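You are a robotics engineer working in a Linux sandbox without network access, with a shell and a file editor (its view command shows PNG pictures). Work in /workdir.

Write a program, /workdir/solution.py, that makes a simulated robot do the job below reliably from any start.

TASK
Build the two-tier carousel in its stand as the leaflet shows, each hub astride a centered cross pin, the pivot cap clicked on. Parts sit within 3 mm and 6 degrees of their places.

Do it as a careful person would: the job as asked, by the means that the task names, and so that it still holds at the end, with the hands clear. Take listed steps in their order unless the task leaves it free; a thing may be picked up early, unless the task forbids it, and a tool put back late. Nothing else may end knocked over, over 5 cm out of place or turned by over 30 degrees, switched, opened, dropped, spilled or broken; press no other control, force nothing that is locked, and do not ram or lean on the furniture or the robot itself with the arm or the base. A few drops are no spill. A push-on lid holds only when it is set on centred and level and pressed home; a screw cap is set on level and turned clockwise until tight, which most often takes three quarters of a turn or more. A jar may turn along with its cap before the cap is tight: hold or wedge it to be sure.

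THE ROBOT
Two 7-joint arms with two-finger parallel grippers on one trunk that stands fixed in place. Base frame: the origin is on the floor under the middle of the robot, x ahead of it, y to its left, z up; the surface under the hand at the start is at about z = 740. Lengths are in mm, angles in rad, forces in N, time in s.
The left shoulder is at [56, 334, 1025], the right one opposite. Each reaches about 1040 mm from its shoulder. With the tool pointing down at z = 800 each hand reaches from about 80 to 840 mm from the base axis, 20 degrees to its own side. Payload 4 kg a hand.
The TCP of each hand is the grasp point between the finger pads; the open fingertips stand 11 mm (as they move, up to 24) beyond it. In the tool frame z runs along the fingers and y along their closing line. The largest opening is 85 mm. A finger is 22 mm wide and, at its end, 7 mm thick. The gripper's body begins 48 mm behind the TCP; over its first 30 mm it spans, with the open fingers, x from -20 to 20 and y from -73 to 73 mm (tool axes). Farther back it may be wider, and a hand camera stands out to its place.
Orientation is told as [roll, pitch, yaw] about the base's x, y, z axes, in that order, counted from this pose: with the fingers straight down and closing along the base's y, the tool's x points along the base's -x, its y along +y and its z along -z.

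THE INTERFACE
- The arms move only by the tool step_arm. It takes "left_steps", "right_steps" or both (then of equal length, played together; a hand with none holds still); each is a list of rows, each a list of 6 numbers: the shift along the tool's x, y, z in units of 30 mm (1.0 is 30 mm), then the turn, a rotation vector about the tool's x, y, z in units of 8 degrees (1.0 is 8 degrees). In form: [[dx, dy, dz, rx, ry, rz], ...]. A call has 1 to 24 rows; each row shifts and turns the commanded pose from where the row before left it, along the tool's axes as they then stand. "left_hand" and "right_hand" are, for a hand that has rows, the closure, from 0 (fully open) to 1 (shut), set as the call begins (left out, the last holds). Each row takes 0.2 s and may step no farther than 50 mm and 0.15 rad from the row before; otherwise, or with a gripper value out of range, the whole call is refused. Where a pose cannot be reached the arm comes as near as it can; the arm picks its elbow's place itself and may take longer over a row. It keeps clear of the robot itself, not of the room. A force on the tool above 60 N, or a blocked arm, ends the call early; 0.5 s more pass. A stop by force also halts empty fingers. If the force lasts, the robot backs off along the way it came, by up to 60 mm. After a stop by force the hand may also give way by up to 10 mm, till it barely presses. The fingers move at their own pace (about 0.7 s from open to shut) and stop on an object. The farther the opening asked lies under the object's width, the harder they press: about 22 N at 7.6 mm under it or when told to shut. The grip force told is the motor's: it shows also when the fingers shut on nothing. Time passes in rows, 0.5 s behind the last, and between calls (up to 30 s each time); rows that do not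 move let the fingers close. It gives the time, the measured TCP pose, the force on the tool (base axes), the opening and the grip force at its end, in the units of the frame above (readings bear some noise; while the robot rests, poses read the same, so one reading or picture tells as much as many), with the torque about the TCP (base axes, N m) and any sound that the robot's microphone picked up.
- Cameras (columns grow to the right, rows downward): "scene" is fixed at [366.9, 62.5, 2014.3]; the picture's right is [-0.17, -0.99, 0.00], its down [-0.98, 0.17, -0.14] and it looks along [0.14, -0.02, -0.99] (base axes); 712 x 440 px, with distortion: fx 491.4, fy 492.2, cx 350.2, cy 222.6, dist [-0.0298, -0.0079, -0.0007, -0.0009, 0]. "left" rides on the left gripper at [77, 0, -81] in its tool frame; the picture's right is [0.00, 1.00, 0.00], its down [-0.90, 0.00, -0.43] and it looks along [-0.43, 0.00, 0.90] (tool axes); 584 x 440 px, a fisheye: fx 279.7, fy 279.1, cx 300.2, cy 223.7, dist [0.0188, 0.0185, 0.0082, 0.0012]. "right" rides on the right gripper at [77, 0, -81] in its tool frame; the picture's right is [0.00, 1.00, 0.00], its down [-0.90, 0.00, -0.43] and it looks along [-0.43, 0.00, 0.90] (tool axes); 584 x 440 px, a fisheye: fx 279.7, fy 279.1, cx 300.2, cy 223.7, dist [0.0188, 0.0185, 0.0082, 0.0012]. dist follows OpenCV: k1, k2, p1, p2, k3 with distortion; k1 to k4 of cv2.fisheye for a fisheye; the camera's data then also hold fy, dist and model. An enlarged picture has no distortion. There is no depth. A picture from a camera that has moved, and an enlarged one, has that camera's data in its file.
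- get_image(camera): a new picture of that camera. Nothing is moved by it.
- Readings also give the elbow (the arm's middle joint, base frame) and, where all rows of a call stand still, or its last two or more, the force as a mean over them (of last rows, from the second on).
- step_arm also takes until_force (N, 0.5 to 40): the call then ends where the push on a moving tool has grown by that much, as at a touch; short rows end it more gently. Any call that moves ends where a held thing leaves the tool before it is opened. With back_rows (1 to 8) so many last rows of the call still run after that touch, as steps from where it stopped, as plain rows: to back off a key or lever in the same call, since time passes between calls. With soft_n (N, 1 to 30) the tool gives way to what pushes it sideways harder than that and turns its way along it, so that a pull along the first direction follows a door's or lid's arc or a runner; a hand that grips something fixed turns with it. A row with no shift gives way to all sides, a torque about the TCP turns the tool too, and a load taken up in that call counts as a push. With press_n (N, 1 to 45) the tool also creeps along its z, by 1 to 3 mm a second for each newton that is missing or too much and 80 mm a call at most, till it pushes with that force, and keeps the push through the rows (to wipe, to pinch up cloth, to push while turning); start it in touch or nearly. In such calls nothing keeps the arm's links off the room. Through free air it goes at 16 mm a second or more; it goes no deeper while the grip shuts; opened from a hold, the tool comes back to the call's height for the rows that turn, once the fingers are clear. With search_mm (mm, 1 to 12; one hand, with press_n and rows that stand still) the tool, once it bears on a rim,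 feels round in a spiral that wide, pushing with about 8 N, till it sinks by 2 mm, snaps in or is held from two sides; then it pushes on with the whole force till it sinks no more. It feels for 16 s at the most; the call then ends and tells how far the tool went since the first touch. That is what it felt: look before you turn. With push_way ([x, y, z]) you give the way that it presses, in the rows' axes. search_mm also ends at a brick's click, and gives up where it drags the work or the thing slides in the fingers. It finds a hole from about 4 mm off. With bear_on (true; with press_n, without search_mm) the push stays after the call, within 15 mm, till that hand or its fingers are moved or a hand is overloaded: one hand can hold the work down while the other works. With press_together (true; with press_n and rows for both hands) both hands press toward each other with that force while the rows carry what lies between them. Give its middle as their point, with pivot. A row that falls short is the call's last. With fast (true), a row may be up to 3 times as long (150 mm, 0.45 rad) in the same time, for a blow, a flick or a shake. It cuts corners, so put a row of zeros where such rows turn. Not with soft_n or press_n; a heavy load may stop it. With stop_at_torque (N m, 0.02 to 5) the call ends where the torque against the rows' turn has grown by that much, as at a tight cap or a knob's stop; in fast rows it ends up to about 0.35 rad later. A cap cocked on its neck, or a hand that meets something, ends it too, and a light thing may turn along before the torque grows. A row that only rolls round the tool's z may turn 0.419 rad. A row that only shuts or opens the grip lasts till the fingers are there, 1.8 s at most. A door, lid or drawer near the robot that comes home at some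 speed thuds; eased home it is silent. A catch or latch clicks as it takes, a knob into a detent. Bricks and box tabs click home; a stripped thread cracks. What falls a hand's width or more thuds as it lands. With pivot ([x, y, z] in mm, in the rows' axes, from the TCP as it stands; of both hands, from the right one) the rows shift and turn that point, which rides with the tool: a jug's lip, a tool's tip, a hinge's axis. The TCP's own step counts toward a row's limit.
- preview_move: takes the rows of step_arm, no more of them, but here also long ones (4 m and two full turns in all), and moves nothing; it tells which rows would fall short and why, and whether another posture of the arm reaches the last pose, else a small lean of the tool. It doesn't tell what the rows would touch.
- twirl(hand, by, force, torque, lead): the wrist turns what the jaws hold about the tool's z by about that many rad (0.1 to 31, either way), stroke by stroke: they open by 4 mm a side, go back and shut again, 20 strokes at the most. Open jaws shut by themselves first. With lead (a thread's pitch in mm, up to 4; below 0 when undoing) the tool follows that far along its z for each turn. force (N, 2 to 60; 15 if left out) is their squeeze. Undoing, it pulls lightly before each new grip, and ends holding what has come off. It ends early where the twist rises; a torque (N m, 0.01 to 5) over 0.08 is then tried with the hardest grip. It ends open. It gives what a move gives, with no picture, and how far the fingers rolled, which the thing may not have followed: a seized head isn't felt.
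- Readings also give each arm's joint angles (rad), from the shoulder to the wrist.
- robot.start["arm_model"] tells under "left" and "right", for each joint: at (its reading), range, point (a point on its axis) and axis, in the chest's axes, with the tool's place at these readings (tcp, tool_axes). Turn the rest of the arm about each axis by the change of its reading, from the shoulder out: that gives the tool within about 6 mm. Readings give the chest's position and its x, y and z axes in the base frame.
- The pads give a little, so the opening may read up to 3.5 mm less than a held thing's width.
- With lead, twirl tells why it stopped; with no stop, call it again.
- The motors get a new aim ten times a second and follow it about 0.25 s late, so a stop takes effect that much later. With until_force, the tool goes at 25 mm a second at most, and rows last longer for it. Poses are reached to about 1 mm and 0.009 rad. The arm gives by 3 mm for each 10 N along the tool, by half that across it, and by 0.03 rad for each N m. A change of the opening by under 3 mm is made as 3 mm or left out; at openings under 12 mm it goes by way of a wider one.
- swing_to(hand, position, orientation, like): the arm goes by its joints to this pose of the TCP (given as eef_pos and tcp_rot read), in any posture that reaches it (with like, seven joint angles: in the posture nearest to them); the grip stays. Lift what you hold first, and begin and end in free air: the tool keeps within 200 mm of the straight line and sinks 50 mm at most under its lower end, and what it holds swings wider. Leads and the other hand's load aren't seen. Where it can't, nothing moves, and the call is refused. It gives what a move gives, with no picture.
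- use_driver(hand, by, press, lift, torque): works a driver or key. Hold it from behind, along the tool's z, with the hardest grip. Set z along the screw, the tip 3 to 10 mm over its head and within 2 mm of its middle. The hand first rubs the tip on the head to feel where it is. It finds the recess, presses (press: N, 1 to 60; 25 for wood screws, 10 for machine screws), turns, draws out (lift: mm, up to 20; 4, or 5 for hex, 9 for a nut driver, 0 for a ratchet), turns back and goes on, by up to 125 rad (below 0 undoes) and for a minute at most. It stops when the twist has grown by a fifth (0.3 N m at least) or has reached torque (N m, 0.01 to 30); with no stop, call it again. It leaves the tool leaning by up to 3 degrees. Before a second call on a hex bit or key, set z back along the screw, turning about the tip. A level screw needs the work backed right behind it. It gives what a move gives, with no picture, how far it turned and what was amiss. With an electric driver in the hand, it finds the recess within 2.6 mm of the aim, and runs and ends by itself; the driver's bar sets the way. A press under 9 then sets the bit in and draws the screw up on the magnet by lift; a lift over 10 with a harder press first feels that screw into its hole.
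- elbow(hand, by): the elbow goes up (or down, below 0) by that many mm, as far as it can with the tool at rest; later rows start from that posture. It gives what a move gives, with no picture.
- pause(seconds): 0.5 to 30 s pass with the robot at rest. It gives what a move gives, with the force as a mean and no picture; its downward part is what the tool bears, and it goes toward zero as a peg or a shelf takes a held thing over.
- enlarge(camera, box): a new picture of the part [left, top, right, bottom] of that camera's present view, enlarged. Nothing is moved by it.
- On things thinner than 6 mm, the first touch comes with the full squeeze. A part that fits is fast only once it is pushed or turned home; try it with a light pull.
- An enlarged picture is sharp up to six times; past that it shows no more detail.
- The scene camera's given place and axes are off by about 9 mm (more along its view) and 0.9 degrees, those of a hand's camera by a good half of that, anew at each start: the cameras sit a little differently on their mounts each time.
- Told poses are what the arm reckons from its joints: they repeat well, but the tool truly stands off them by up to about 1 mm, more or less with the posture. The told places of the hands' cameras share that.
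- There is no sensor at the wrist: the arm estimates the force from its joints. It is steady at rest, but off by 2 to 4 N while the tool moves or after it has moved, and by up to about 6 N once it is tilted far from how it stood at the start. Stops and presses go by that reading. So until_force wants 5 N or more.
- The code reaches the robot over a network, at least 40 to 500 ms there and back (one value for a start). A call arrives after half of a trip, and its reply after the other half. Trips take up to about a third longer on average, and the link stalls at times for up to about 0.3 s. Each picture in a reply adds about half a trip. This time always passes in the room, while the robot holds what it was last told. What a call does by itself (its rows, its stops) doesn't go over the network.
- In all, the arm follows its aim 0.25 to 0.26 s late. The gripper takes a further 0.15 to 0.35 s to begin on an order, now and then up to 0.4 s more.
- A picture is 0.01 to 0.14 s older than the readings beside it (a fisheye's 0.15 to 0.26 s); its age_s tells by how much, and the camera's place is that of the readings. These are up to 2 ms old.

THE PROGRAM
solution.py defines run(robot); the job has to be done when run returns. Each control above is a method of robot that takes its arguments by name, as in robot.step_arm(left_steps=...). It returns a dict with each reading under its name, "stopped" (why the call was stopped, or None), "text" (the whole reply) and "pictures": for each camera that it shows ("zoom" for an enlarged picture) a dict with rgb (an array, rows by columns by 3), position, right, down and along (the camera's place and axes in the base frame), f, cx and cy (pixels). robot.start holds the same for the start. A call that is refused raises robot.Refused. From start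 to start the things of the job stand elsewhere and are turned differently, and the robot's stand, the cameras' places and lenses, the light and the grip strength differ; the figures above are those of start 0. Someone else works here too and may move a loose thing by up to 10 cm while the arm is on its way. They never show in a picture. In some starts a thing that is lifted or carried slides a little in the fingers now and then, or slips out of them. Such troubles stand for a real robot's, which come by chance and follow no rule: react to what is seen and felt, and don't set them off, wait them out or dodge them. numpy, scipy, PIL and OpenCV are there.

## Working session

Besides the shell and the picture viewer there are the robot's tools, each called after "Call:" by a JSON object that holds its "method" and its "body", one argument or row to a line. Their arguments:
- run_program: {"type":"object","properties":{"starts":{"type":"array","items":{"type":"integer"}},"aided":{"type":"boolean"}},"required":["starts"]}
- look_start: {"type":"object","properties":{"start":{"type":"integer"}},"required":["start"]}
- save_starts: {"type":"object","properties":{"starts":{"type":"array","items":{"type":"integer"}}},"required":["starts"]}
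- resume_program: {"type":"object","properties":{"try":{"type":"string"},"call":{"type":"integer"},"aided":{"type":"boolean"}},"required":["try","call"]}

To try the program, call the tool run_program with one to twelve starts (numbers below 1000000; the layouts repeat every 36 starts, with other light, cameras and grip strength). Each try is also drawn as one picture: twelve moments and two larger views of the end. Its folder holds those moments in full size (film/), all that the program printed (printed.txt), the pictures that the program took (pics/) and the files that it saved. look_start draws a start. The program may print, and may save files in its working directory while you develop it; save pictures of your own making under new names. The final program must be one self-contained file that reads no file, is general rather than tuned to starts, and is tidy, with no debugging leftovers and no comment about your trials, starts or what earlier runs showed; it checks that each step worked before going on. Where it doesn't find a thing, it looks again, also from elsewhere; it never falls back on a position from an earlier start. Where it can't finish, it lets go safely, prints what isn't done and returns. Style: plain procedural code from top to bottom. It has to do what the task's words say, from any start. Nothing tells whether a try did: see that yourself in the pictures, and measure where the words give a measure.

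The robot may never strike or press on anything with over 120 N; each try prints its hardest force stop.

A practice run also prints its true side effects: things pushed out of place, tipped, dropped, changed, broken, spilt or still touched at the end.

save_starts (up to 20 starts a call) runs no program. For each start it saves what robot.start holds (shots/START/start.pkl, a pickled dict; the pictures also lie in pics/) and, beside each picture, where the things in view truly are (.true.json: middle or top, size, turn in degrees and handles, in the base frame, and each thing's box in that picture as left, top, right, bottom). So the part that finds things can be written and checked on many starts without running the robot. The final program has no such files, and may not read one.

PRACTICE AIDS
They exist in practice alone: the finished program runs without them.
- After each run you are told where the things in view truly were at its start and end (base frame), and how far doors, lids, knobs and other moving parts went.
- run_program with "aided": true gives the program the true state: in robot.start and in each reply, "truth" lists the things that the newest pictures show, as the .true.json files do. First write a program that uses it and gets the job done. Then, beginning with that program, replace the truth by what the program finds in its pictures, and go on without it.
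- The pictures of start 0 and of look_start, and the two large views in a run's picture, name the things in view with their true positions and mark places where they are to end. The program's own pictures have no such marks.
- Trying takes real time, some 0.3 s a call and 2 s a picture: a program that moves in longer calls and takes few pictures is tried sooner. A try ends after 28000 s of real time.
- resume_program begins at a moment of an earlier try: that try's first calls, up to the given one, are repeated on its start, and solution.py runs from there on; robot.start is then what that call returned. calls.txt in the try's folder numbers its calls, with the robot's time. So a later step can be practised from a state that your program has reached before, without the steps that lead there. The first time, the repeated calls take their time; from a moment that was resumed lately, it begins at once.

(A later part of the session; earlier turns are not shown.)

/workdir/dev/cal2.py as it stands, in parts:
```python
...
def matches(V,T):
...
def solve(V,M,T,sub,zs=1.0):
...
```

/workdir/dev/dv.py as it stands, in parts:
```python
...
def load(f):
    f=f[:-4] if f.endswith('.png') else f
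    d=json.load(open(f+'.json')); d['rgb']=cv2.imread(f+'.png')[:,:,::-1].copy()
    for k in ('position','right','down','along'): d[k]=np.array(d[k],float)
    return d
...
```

View /workdir/dev/m.png

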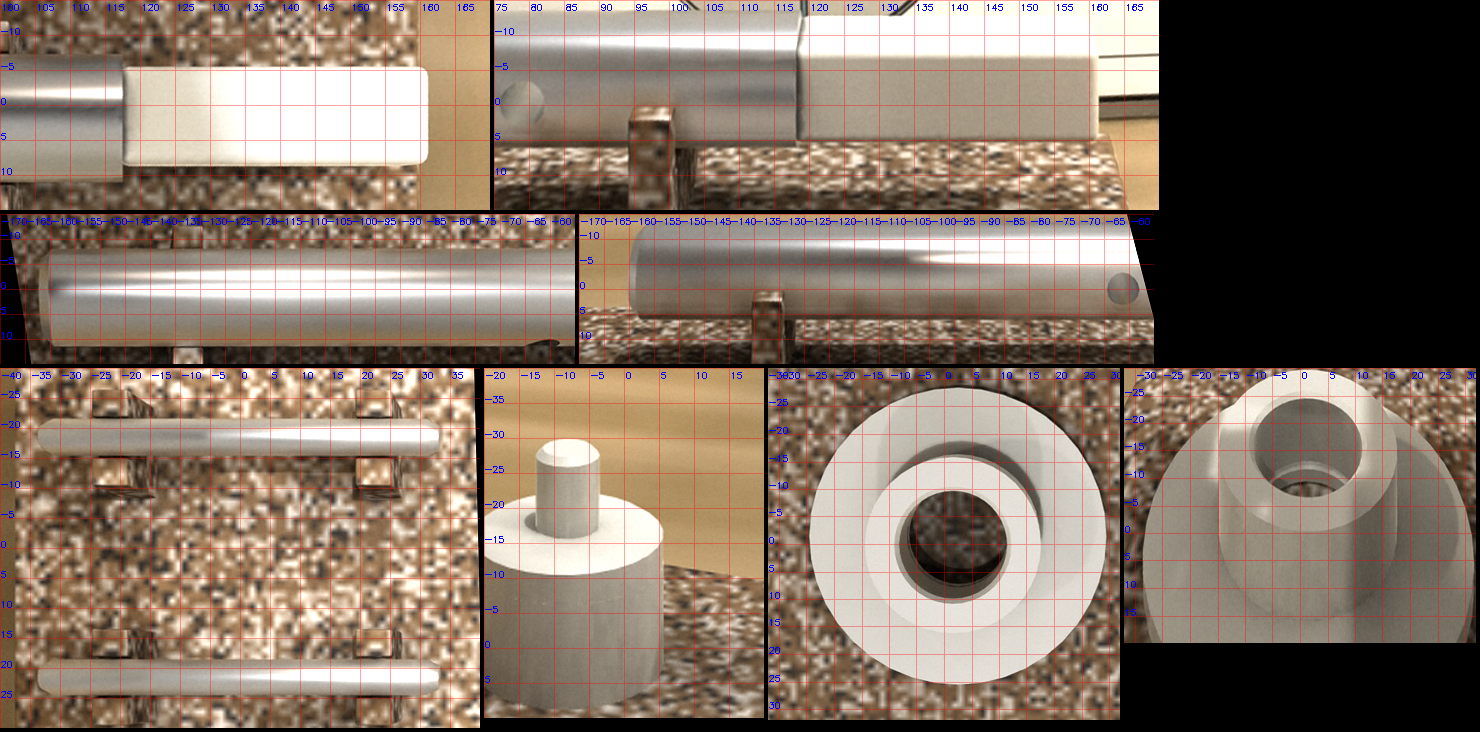

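View /workdir/dev/m2.png

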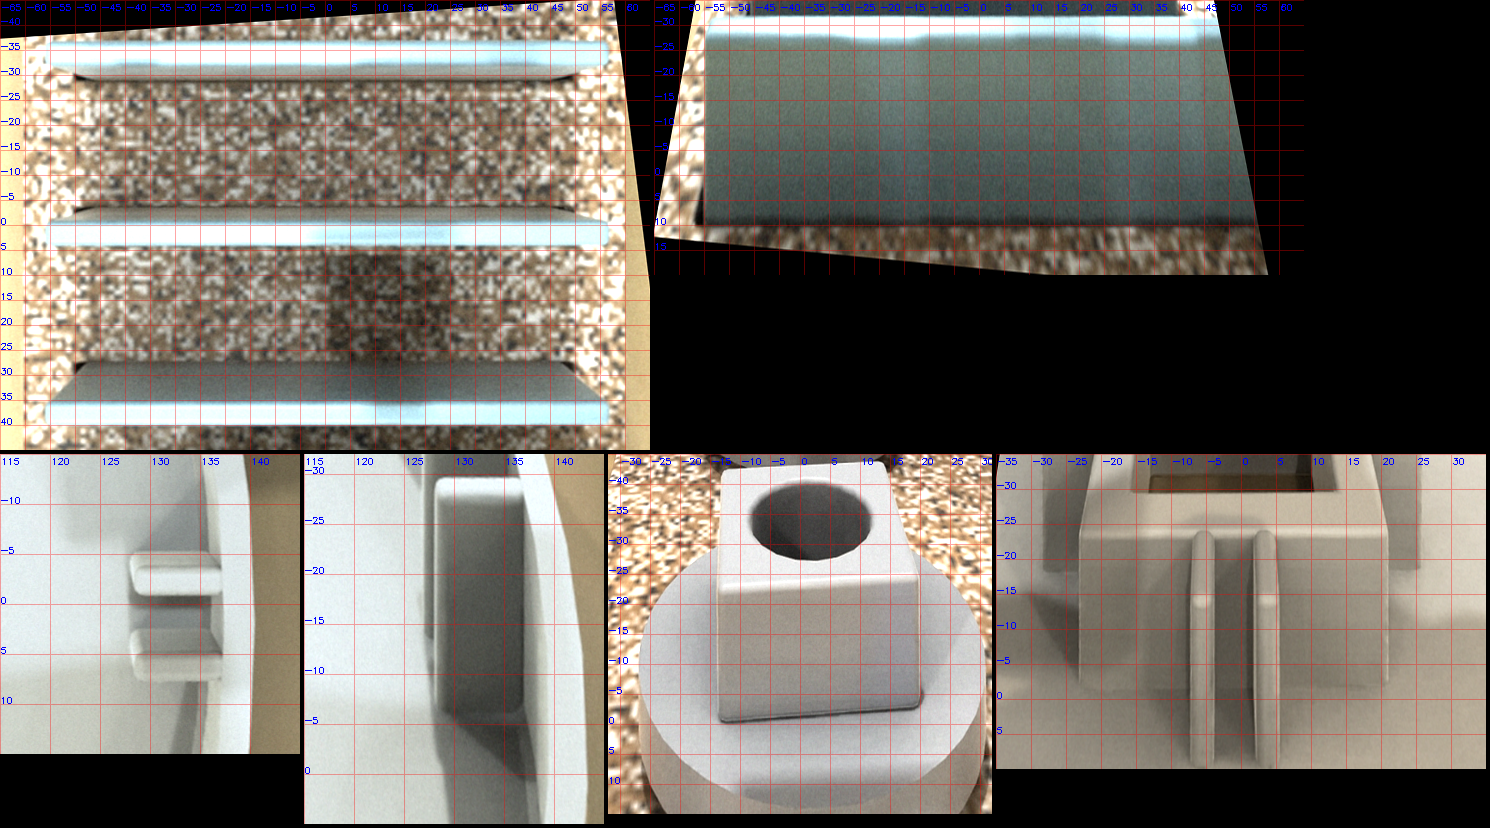

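```bash
cd /workdir
cat > dev/cal3.py <<'EOF'
src=open('/workdir/dev/cal2.py').read().split("D=pickle.load")[0]; exec(src)
D=pickle.load(open('/workdir/runs/008_start19/views.pkl','rb'))
M0=np.array([[0,1,0],[-0.9028,0,-0.43],[-0.43,0,0.9028]]).T
for h,T in (("right", np.array([625, -190, 760.])), ("left", np.array([610, 360, 760.]))):
    V=[dict(d) for d in D if d['tag']=='cal' and d['hand']==h]
    M=matches(V,T)
    solve(V,M,T,list(range(9)))
    for d in V: d['position']=d['eef'][0]+Rc(d)@M0.T@np.array([77,0,-81.])
    solve(V,M,T,list(range(9)));solve(V,M,T,[1,2,3,4,5,6]);solve(V,M,T,[1,2,3,4,7,8]);solve(V,M,T,[1,2,3,4,5,6,7])
    for d in V: d['right'],d['down'],d['along']=(d['eef'][1]@M0).T; d['position']=d['eef'][0]+Rc(d)@M0.T@np.array([77,0,-81.])
    solve(V,M,T,list(range(9)))
ims=[]
for s in (2,5,8,11,13,17):
    st=pickle.load(open(f'/workdir/shots/{s}/start.pkl','rb'))
    im=st['pictures']['right' if s%2 else 'left']['rgb'].astype(np.float32)
    b=cv2.GaussianBlur(im,(0,0),0.8)+6
    u=np.log(b[...,0]/b[...,2]); m=np.median(u[150:260,200:400]); print(s,round(m,2), round(float(np.percentile(u[100:300,60:520],3)),2))
    ims.append(cv2.resize(np.hstack([im[...,::-1].astype(np.uint8),cv2.applyColorMap(np.clip((u-m+0.9)*230,0,255).astype(np.uint8),cv2.COLORMAP_JET)]),None,fx=.6,fy=.6,interpolation=cv2.INTER_AREA))
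cv2.imwrite('/workdir/dev/m.png',np.vstack([np.hstack(ims[i:i+2]) for i in (0,2,4)]))
EOF
python3 dev/cal3.py
```

```text
[0, 1, 2, 3, 4, 5, 6, 7, 8] n 3196 pairs 36 x [-5.73  6.04  5.84] [-0.002  0.1   -0.283] -0.47 med 0.095
[0, 1, 2, 3, 4, 5, 6, 7, 8] n 3196 pairs 36 x [-6.19  6.35  5.41] [ 0.048  0.168 -0.335] 0.01 med 0.103
[1, 2, 3, 4, 5, 6] n 1326 pairs 15 x [-5.92  6.34  5.42] [ 0.04   0.107 -0.325] 0.06 med 0.067
[1, 2, 3, 4, 7, 8] n 1342 pairs 15 x [-6.1   6.19  5.29] [ 0.016  0.155 -0.365] -0.12 med 0.069
[1, 2, 3, 4, 5, 6, 7] n 1842 pairs 21 x [-5.92  6.26  5.55] [ 0.038  0.105 -0.316] -0.09 med 0.066
[0, 1, 2, 3, 4, 5, 6, 7, 8] n 3196 pairs 36 x [-5.89  6.54  5.23] [ 0.099  0.103 -0.353] 0.03 med 0.085
[0, 1, 2, 3, 4, 5, 6, 7, 8] n 3443 pairs 36 x [  1.51   1.08 -10.4 ] [ 0.272  0.077 -0.204] 0.17 med 0.107
[0, 1, 2, 3, 4, 5, 6, 7, 8] n 3443 pairs 36 x [  1.52   1.57 -11.  ] [ 0.288  0.06  -0.353] -0.08 med 0.105
[1, 2, 3, 4, 5, 6] n 1398 pairs 15 x [  1.36   1.52 -11.1 ] [ 0.27   0.109 -0.463] 0.01 med 0.07
[1, 2, 3, 4, 7, 8] n 1519 pairs 15 x [  1.7    1.72 -10.79] [ 0.309  0.001 -0.217] 0.13 med 0.089
[1, 2, 3, 4, 5, 6, 7] n 1946 pairs 21 x [  1.38   1.56 -11.22] [ 0.268  0.092 -0.384] 0.12 med 0.096
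[0, 1, 2, 3, 4, 5, 6, 7, 8] n 3443 pairs 36 x [  1.44   1.14 -10.9 ] [ 0.191  0.056 -0.345] -0.29 med 0.093
2 0.22 -0.11
5 0.38 -0.04
8 0.27 -0.09
11 0.55 0.07
13 0.68 0.16
17 0.49 -0.01
```

View /workdir/dev/m.png

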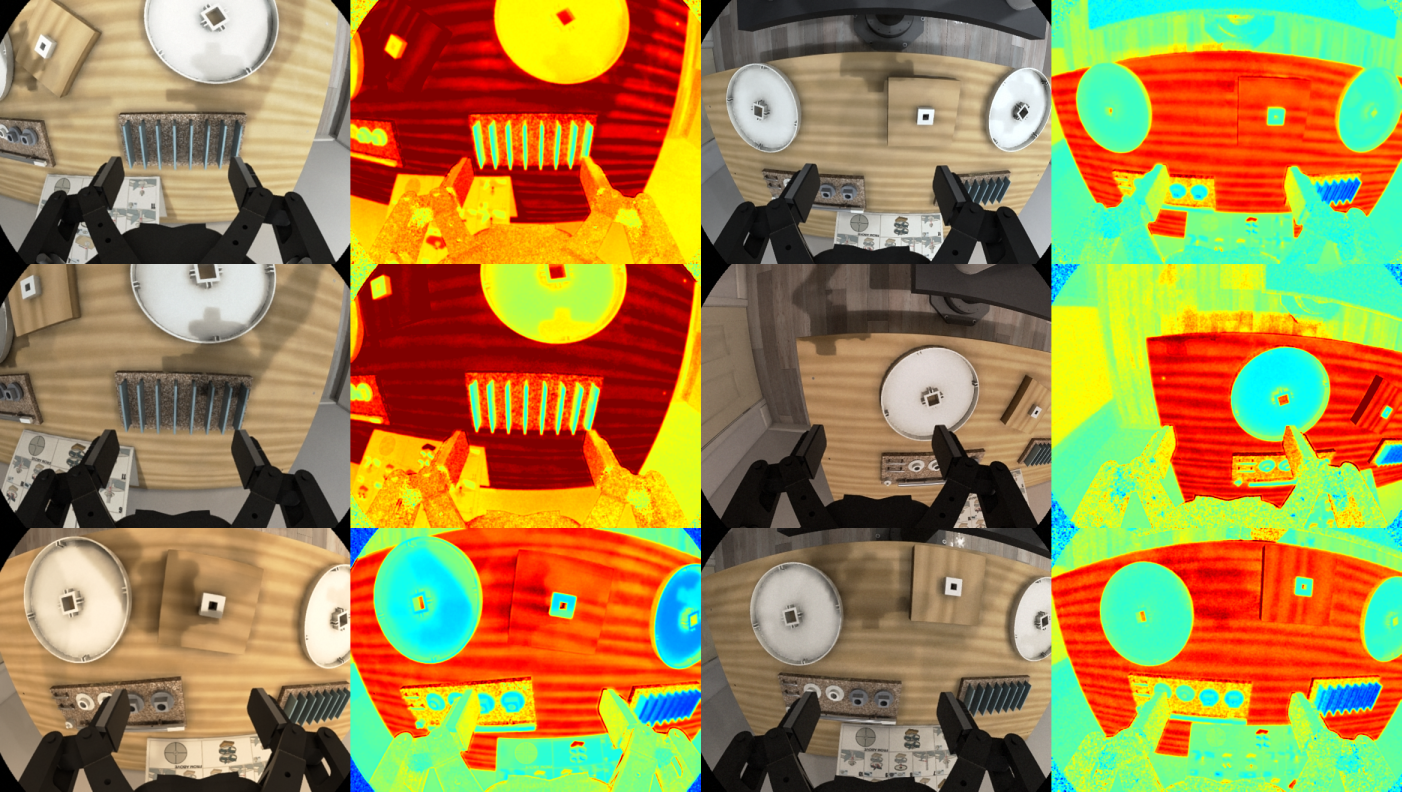

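```bash
mkdir -p /workdir/src && cd /workdir
cat > src/a_base.py <<'EOF'
"""Builds the two-tier corner carousel as its leaflet shows.

Lengths are in mm and angles in rad. A pose is a 4 x 4 matrix in the base frame. Every part is
found with the hand cameras, which are calibrated first, by fitting a model of its edges.
"""
import math

import cv2
import numpy as np
from numpy.linalg import inv, norm
from scipy.optimize import least_squares
from scipy.spatial.transform import Rotation

# ---------------------------------------------------------------- poses

QUARTER = math.pi / 2


def shift(x=0.0, y=0.0, z=0.0):
    pose = np.eye(4)
    pose[:3, 3] = x, y, z
    return pose


def turn(x=0.0, y=0.0, z=0.0):
    pose = np.eye(4)
    pose[:3, :3] = Rotation.from_rotvec([x, y, z]).as_matrix()
    return pose


def nudge(six):
    return shift(*six[:3]) @ turn(*six[3:])


def gap(a, b):
    """Shift and turn from pose a to pose b, in the axes of a."""
    d = inv(a) @ b
    return np.r_[d[:3, 3], Rotation.from_matrix(d[:3, :3]).as_rotvec()]


def carry(pose, points):
    return np.asarray(points, float) @ pose[:3, :3].T + pose[:3, 3]


def unit(v):
    return v / np.maximum(norm(v, axis=-1, keepdims=True), 1e-9)


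def heading(pose):
    return math.atan2(pose[1, 0], pose[0, 0])


def lean(tilt):
    """The fingers point down and, by tilt, ahead along x; the camera trails behind them."""
    return turn(y=-tilt) @ np.diag([-1.0, 1.0, -1.0, 1.0])


# ---------------------------------------------------------------- the parts

TABLE_Z, FOAM_Z, SOCKET_Z = 740.0, 760.0, 796.0
FOOT, POLE_TOP, POLE_R, HOLES = 44.0, 279.0, 9.5, (39.0, 184.0)
HUB_FLANGE, HUB_TOP, TRAY_FLOOR, TRAY_TOP, SLOT_R = 16.0, 36.0, 3.0, 26.0, 79.4
SAMPLES = 7


def pieces(curve, length, size):
    """Cuts a curve, given over 0..1, into short runs of sample points."""
    count = max(1, round(length / size))
    return curve((np.arange(count)[:, None] + np.linspace(0.05, 0.95, SAMPLES)) / count)


def line(a, b, outward=(0, 0, 0), fillet=0.0, size=7.0):
    """A straight edge; a rounded one lies a little inside the sharp corner."""
    a, b, outward = np.array(a, float), np.array(b, float), unit(np.array(outward, float))
    trim = unit(b - a) * fillet
    a, b = a + trim - 0.414 * fillet * outward, b - trim - 0.414 * fillet * outward
    return [(run, outward, fillet) for run in pieces(lambda t: a + t[..., None] * (b - a), norm(b - a), size)]


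def loop(curve, length, size):
    runs = pieces(lambda t: np.stack(np.broadcast_arrays(*curve(2 * math.pi * t)), -1), length, size)
    return [(run, np.zeros(3), 0.0) for run in runs]


def ring(radius, z, size=7.0):
    return loop(lambda a: (radius * np.cos(a), radius * np.sin(a), z), 6.3 * radius, min(size, 0.6 * radius))


def fourfold(edges):
    turns = [turn(z=k * QUARTER) for k in range(4)]
    return [(carry(t, run), carry(t, outward), fillet) for t in turns for run, outward, fillet in edges]


def block(low, high, fillet, size=7.0):
    edges = []
    for axis in range(3):
        for first, second in ((0, 0), (0, 1), (1, 0), (1, 1)):
            side = np.roll([0.5, first, second], axis)
            a = np.where(side == 1, high, low).astype(float)
            b = np.where(side == 0, low, high).astype(float)
            edges += line(a, b, 2 * side - 1, fillet, size)
    return edges


def square_hole(half, z, fillet):
    return fourfold(line((half, -half, z), (half, half, z), (-1, 0, 1), fillet))


def cross_hole(z, side):
    return loop(lambda a: (side * np.sqrt(POLE_R ** 2 - (3.2 * np.cos(a)) ** 2), 3.2 * np.cos(a), z + 3.2 * np.sin(a)), 20, 1.7)


def model(edges, barrels=(), boxes=(), tubes=()):
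    """Barrels (radius, from, to) show two side lines; boxes and tubes (inner, outer, from, to) hide what is behind."""
    runs, outward, fillet = (np.array(column) for column in zip(*edges))
    tubes = list(tubes) + [(0, *barrel) for barrel in barrels]
    return dict(runs=runs, outward=outward, fillet=fillet, barrels=barrels, boxes=boxes, tubes=tubes)


SOCKET_BOX = ((-20, -20, -20), (20, 20, 0))
FOOT_BOX = ((-6.7, -6.7, -FOOT), (6.7, 6.7, 0))
HUB_BOX = ((-15, -15, HUB_FLANGE), (15, 15, HUB_TOP))
BOSS_BOX = ((-21.7, -21.7, TRAY_FLOOR), (21.7, 21.7, 24))
PLATE_BOX = ((-56.5, -2.5, -25), (56.5, 2.5, 25))
RIB_BOXES = [((x0, y - 1.5, TRAY_FLOOR), (x1, y + 1.5, top))
             for x0, x1, top in ((21.7, 30.7, 24), (128, 137, TRAY_TOP)) for y in (-4.3, 4.3)]
MODELS = {
    "socket": model(block(*SOCKET_BOX, 1.0) + square_hole(7.0, 0, 1.0), boxes=[SOCKET_BOX]),
    "pole": model(block(*FOOT_BOX, 1.0) + ring(POLE_R, 0, 3) + ring(POLE_R - 1.5, POLE_TOP, 3) + ring(POLE_R, POLE_TOP - 1.5, 3)
                  + [e for z in HOLES for side in (-1, 1) for e in cross_hole(z, side)],
                  barrels=[(POLE_R, 0, POLE_TOP - 1.5)], boxes=[FOOT_BOX]),
    "pin": model(ring(2, -33) + ring(2, 33) + ring(3, -31) + ring(3, 31), barrels=[(3, -31, 31)]),
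    "hub": model(block(*HUB_BOX, 1.0) + ring(9.9, HUB_TOP) + ring(28, HUB_FLANGE) + ring(28, 6),
                 barrels=[(28, 6, HUB_FLANGE)], boxes=[HUB_BOX]),
    "tray": model(block(*BOSS_BOX, 1.0) + square_hole(15.35, 24, 1.0) + ring(140, TRAY_TOP, 14) + ring(137, TRAY_TOP, 14)
                  + fourfold([e for box in RIB_BOXES for e in block(*box, 1.0, 9) if norm(e[0][-1] - e[0][0]) > 3]),
                  boxes=[BOSS_BOX], tubes=[(136.5, 140.5, 0, TRAY_TOP), (15, 140, -2, TRAY_FLOOR)]),
    "partition": model(block(*PLATE_BOX, 1.0), boxes=[PLATE_BOX]),
    "collar": model(ring(29, 0) + ring(29, 4) + ring(16, 4) + ring(16, 18) + ring(10, 18), barrels=[(29, 0, 4), (16, 4, 18)]),
    "cap": model(ring(12.5, 0) + ring(12.5, 20) + ring(4.5, 20) + ring(3.5, 32), barrels=[(12.5, 0, 20), (4.5, 20, 31)]),
}
EOF
cat > src/b_vision.py <<'EOF'


# ---------------------------------------------------------------- fitting a part to pictures

MOUNT = np.array([[0, -0.9028, -0.43, 77], [1, 0, 0, 0], [0, -0.43, 0.9028, -81], [0, 0, 0, 1]])
mount_error = {}


def camera_pose(view):
    return view["tool"] @ MOUNT @ nudge(mount_error[view["hand"]])


def project(view, points):
    """Pixels of the points, and their depths."""
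    local = carry(inv(camera_pose(view)), points)
    depth = np.maximum(local[..., 2], 1.0)
    return local[..., :2] / depth[..., None] * view["f"] + view["centre"], depth


def sample(image, pixels):
    pixels = pixels.astype(np.float32)
    return cv2.remap(image, pixels[..., 0], pixels[..., 1], cv2.INTER_LINEAR, borderMode=cv2.BORDER_REPLICATE)


def in_picture(view, pixels):
    return np.all((pixels > 2) & (pixels < np.array(view["image"].shape[1::-1]) - 3), axis=-1)


def fingertip(width):
    """How far the fingertips stand beyond the TCP."""
    return 24.3 - 13.3 * ((width - 6) / 79) ** 2


def gripper_shape(width):
    tip, half = fingertip(width), width / 2
    boxes = [((-11, half, tip - 45), (11, half + 14, tip)), ((-11, -half - 14, tip - 45), (11, -half, tip)),
             ((-19, -75, -100), (19, 75, tip - 39))]
    return dict(boxes=boxes, tubes=[])


def hidden(shape, pose, eye, points, margin):
    """Which of the points a shape, grown by the margin, hides from the eye."""
    points, eye = carry(inv(pose), points), carry(inv(pose), eye)
    steps = np.cumsum(np.linspace(0.8, 3.0, 110))[:, None]
    rays = points[..., None, :] + unit(eye - points)[..., None, :] * steps
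    radius, z = np.hypot(rays[..., 0], rays[..., 1]), rays[..., 2]
    inside = np.zeros(z.shape, bool)
    for low, high in shape["boxes"]:
        inside |= np.all((rays > np.subtract(low, margin)) & (rays < np.add(high, margin)), axis=-1)
    for inner, outer, bottom, top in shape["tubes"]:
        inside |= (radius < outer + margin) & (radius >= inner) & (z > bottom - margin) & (z < top + margin)
    return np.any(inside & (steps[:, 0] < norm(eye - points, axis=-1)[..., None]), axis=-1)


def visible_edges(kind, pose, view, others):
    """Runs of edge points of a part that this view should show, in the base frame."""
    shape, eye = MODELS[kind], camera_pose(view)[:3, 3]
    local_eye = carry(inv(pose), eye)
    runs, outward = shape["runs"], shape["outward"]
    along, sight = unit(runs[:, -1] - runs[:, 0]), local_eye - runs[:, SAMPLES // 2]
    sight = unit(sight - along * np.sum(sight * along, 1, keepdims=True))
    facing = np.sum(outward * sight, 1, keepdims=True)
    rim = np.where(facing < 0.707, unit(outward - facing * sight) - outward, 0)
    runs = (runs + (shape["fillet"][:, None] * rim)[:, None])[facing[:, 0] > -0.7]
    for radius, bottom, top in shape["barrels"]:
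        half = math.acos(min(1.0, radius / max(norm(local_eye[:2]), 1e-6)))
        for angle in math.atan2(local_eye[1], local_eye[0]) + np.array([-half, half]):
            x, y = radius * math.cos(angle), radius * math.sin(angle)
            runs = np.concatenate([runs, [edge[0] for edge in line((x, y, bottom), (x, y, top))]])
    runs = carry(pose, runs)
    pixels, depth = project(view, runs)
    shown = norm(pixels[:, -1] - pixels[:, 0], axis=1) * depth[:, 0] / view["f"] / norm(runs[:, -1] - runs[:, 0], axis=1)
    runs = runs[np.all(in_picture(view, pixels), 1) & (shown > 0.2) & (runs[:, SAMPLES // 2, 2] > view["floor"])]
    blockers = [(shape, pose, -0.5), (gripper_shape(view["width"]), view["tool"], 1.0)]
    for blocker, where, margin in blockers + [(MODELS[name], where, 0.5) for name, where in others]:
        runs = runs[~np.any(hidden(blocker, where, eye, runs[:, [0, -1]], margin), 1)]
    return runs


def edge_candidates(view, runs, basis, reach):
    """For each run: how a nudge in the basis moves it across itself, and the clearest image edges beside it (mm)."""
    pixels, depth = project(view, runs)
    scale = view["f"] / depth[:, SAMPLES // 2]
    across = unit(np.gradient(pixels, axis=1))[..., ::-1] * [1, -1]
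    middle = carry(inv(basis), runs[:, SAMPLES // 2])
    jacobian = np.stack([np.sum((project(view, carry(basis @ nudge(step), middle))[0] - pixels[:, SAMPLES // 2])
                                * across[:, SAMPLES // 2], 1) for step in np.eye(6) * 1e-4], 1) / 1e-4 / scale[:, None]
    blur = max(1.1, np.median(scale) * max(0.15, reach / 30))
    pitch = blur / np.median(scale) / 1.5
    offsets = np.arange(-math.ceil(reach / pitch) - 2, math.ceil(reach / pitch) + 3) * pitch
    grid = pixels[:, :, None] + across[:, :, None] * (offsets * scale[:, None, None])[..., None]
    colour = sample(cv2.GaussianBlur(view["image"], (0, 0), blur), grid.reshape(-1, len(offsets), 2))
    slope = 3.75 * np.gradient(colour.reshape(*grid.shape[:3], 3), axis=2)
    contrast = np.sqrt(np.mean(slope.mean(1) ** 2, -1))
    clarity = contrast ** 2 / (contrast ** 2 + 0.7 * slope.var(1).mean(-1) + 0.04 ** 2)
    before, here, after = contrast[:, :-2], contrast[:, 1:-1], contrast[:, 2:]
    usable = (here > before) & (here >= after) & in_picture(view, grid[:, SAMPLES // 2, 1:-1])
    strength = np.where(usable, clarity[:, 1:-1] * (0.7 + 0.3 * here / (here + 0.15)), 0)
    place = offsets[1:-1] + pitch * np.clip(0.5 * (before - after) / np.minimum(before - 2 * here + after, -1e-9), -0.5, 0.5)
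    best = np.argsort(-strength, axis=1)[:, :6]
    return jacobian, np.take_along_axis(place, best, 1), np.take_along_axis(strength, best, 1)


def fit(kind, guess, views, spread, basis=None, others=()):
    """The pose of a part that best explains the views, and the share of its edges that are seen there.

    spread says how far the guess may be off along and about the axes of the basis, which is the part itself if none is given.
    """
    basis = guess if basis is None else basis
    spread, local, x = np.array(spread, float), inv(basis) @ guess, np.zeros(6)
    random = np.random.default_rng(0)
    start = float(np.clip(max(spread[:3].max(), 25 * spread[3:].max()) / 2, 0.5, 4.0))
    for stage, tolerance in enumerate(np.geomspace(start, 0.25, 4)):
        here = basis @ nudge(x)
        reach = max(1.5, 6 * tolerance)
        found = [(view, visible_edges(kind, here @ local, view, others)) for view in views]
        found = [edge_candidates(view, runs, here, reach) for view, runs in found if len(runs)]
        if sum(len(f[0]) for f in found) < 6:
            return guess, 0.0
        jacobian, place, strength = (np.concatenate(column) for column in zip(*found))
        jacobian, start_at = jacobian * spread, x / spread

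        def agreement(steps):
            miss = (steps @ jacobian.T)[..., None].astype(np.float32) - place.astype(np.float32)
            return strength * np.exp(-0.5 * (miss / tolerance) ** 2)

        def best_of(steps):
            return steps[np.argmax(agreement(steps).max(-1).sum(-1) - 0.3 * np.sum((start_at + steps) ** 2, -1))]

        step = best_of(np.vstack([np.zeros(6), random.normal(0, tolerance / start, (600 if stage == 0 else 150, 6))]))
        for direction in np.linalg.svd(jacobian, full_matrices=False)[2]:
            span = min(2.5, reach / max(np.abs(jacobian @ direction).max(), 1e-6))
            step = best_of(step + np.linspace(-span, span, 31)[:, None] * direction)
        for _ in range(8):
            match = agreement(step)
            weight = match.max(1) / (2 * tolerance) ** 2
            target = place[np.arange(len(place)), match.argmax(1)]
            step = np.linalg.solve(jacobian.T * weight @ jacobian + np.eye(6), jacobian.T @ (weight * target) - start_at)
        x = gap(basis, here @ nudge(step * spread))
    return basis @ nudge(x) @ local, float(np.mean(agreement(step).max(1)))
EOF
cat > dev/ft.py <<'EOF'
import sys,pickle,time
for f in ('a_base','b_vision'): exec(open(f'/workdir/src/{f}.py').read())
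mount_error.update(left=np.zeros(6),right=np.zeros(6))
def asview(d,floor=0):
    C=np.eye(4); C[:3,:3]=Rotation.from_matrix(np.c_[d['right'],d['down'],d['along']]).as_matrix(); C[:3,3]=d['position']
    return dict(tool=C@inv(MOUNT),hand='left',f=d['f'],centre=np.array([d['cx'],d['cy']]),image=np.log(d['rgb'].astype(np.float32)+12),width=85,floor=floor)
def overlay(kind,pose,v,others=(),size=None,crop=True):
    im=np.clip((np.exp(v['image'])-12)*(150/np.percentile(np.exp(v['image']),70)),0,255).astype(np.uint8)[...,::-1].copy()
    px=project(v,visible_edges(kind,pose,v,others))[0]
    for run in px:
        for p in run[1::4]: cv2.circle(im,tuple(int(round(c*8)) for c in p),10,(0,0,255),-1,cv2.LINE_AA,3)
    im=im[::-1,::-1]
    return cv2.resize(im,(size,size),interpolation=cv2.INTER_AREA) if size else im
def desc(T): return f"{np.round(T[:3,3],2)} rpy {np.round(Rotation.from_matrix(T[:3,:3]).as_euler('xyz',degrees=True),2)}"
def sheet(ims,cols,out='/workdir/dev/m.png'):
    ims=list(ims)
    while len(ims)%cols: ims.append(ims[0]*0)
    cv2.imwrite(out,np.vstack([np.hstack(ims[i:i+cols]) for i in range(0,len(ims),cols)]))
if __name__=='__main__':
    V=[asview(d) for d in pickle.load(open('/workdir/dev/views19.pkl','rb'))]
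    B=pickle.load(open('/workdir/dev/views19b.pkl','rb')); Pv=[asview(d,760) for d in B if d['tag']=='part']
    r=math.radians; ims=[]
    lying=lambda x,y,z,a: shift(x,y,z)@turn(z=r(a))@turn(x=QUARTER)
    cases=[('socket',shift(368,5,796)@turn(z=r(-7)),[V[i] for i in (44,46,48,50)]),
      ('hub',shift(587,-64,760)@turn(z=r(0)),[V[i] for i in (10,13,16,19)]),
      ('collar',shift(596,-285,760),[V[i] for i in (23,27,31,35)]),
      ('cap',shift(683,-377,760),[V[i] for i in (24,28,32,36)]),
      ('pin',lying(577,-360,775,2),[V[i] for i in (22,26,30,34)]),
      ('pole',lying(676,-178,781.5,3)@shift(z=-117.5),[V[i] for i in (12,18,25,33)]),
      ('tray',shift(360,-376,740)@turn(z=r(168)),[V[i] for i in (38,40,42)]),
      ('partition',shift(616,272,771),Pv)]
    for kind,T,vs in cases:
        sp=[3,3,1,.01,.01,.08] if kind not in('pin','pole') else [3,1,3,.01,.03,.05]
        t=time.time(); P,s=fit(kind,T,vs,sp); print(kind,desc(P),round(s,2),'%.1fs'%(time.time()-t))
        for v in vs:
            Q,s=fit(kind,T,[v],sp); print('    ',np.round(gap(P,Q)*[1,1,1,57,57,57],2),round(s,2))
        ims+=[overlay(kind,P,v,size=400) for v in (vs[0],vs[-2])]
    sheet(ims,4)
EOF
python3 dev/ft.py
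```

```text
socket [367.12   7.68 795.49] rpy [-1.000e-02  2.200e-01 -1.047e+01] 0.72 0.2s
     [-0.57  0.05  0.09  0.07 -0.56  0.08] 0.73
     [-0.04 -0.14 -0.34 -0.22 -0.24  0.13] 0.76
     [ 0.35  0.02  0.61  0.03 -0.16  0.04] 0.76
     [ 0.04 -0.13  0.33  0.   -0.22  0.03] 0.9
hub [586.63 -64.83 759.55] rpy [-0.06 -0.49  2.78] 0.45 0.2s
     [-0.08 -0.02  0.05 -0.    0.37 -0.05] 0.6
     [ 0.07  0.26  0.11 -0.05  0.35 -0.19] 0.52
     [-1.16 -0.12 -0.16  0.06  0.83  0.19] 0.64
     [ 1.05 -0.33  0.85 -0.01  0.66 -0.3 ] 0.65
collar [ 598.37 -284.75  759.6 ] rpy [-0.04 -0.17  0.  ] 0.56 0.2s
     [-0.44  0.56 -0.02  0.01  0.1   0.  ] 0.65
     [-0.02 -0.05 -0.13  0.04  0.17  0.  ] 0.66
     [-0.28  0.04  0.04  0.05  0.23 -0.  ] 0.68
     [ 0.17 -0.09  0.32 -0.04  0.14 -0.  ] 0.77
cap [ 683.17 -377.02  758.71] rpy [-0.04  0.18 -0.  ] 0.29 0.2s
     [-3.98  1.52  0.37 -0.04 -0.28  0.  ] 0.34
     [-1.48  3.88  0.68 -0.04 -0.18 -0.  ] 0.33
     [ 0.48  0.65  1.23  0.12 -0.18  0.  ] 0.34
     [-1.08 -0.07  1.27 -0.01 -0.25  0.  ] 0.33
pin [ 577.66 -359.72  775.07] rpy [90.06 -0.    2.82] 0.39 0.2s
     [-0.34 -0.01 -0.36  0.07 -1.8   0.  ] 0.43
     [ 0.15 -0.11  0.11 -0.03  0.18 -0.  ] 0.67
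     [-0.28 -0.18  0.03  0.03  0.08 -0.  ] 0.42
     [-0.2   0.12  1.22 -0.11  0.07 -0.  ] 0.49
pole [671.2  -60.08 781.12] rpy [90.05 -3.79  3.07] 0.55 0.2s
     [-0.3   0.15  0.09 -0.08 -0.04 -0.13] 0.59
     [ 0.07  0.39  0.63 -0.07 -0.12 -1.52] 0.62
     [-1.16  0.3  -0.11  0.11  0.38 -3.36] 0.56
     [ 0.22  0.33  0.14 -0.02 -0.03 -3.73] 0.55
tray [ 362.24 -377.64  740.78] rpy [-6.0000e-02  1.4000e-01  1.7034e+02] 0.47 0.2s
     [-0.08 -1.29  0.33  0.15 -0.05  0.02] 0.5
     [ 0.24  0.09 -0.2   0.05 -0.08 -0.05] 0.5
     [ 0.16 -0.08 -0.48  0.09 -0.15  0.06] 0.52
partition [615.52 271.41 771.65] rpy [-0.02  0.04 -0.03] 0.61 0.2s
     [-0.15 -0.61 -0.35  0.09 -0.13  0.18] 0.57
     [ 0.18  0.65 -0.52  0.07 -0.06 -0.11] 0.85
     [-0.34 -0.05 -0.53  0.02 -0.07 -0.04] 0.87
     [-0.06  0.26 -0.8  -0.11 -0.02 -0.03] 0.68
```

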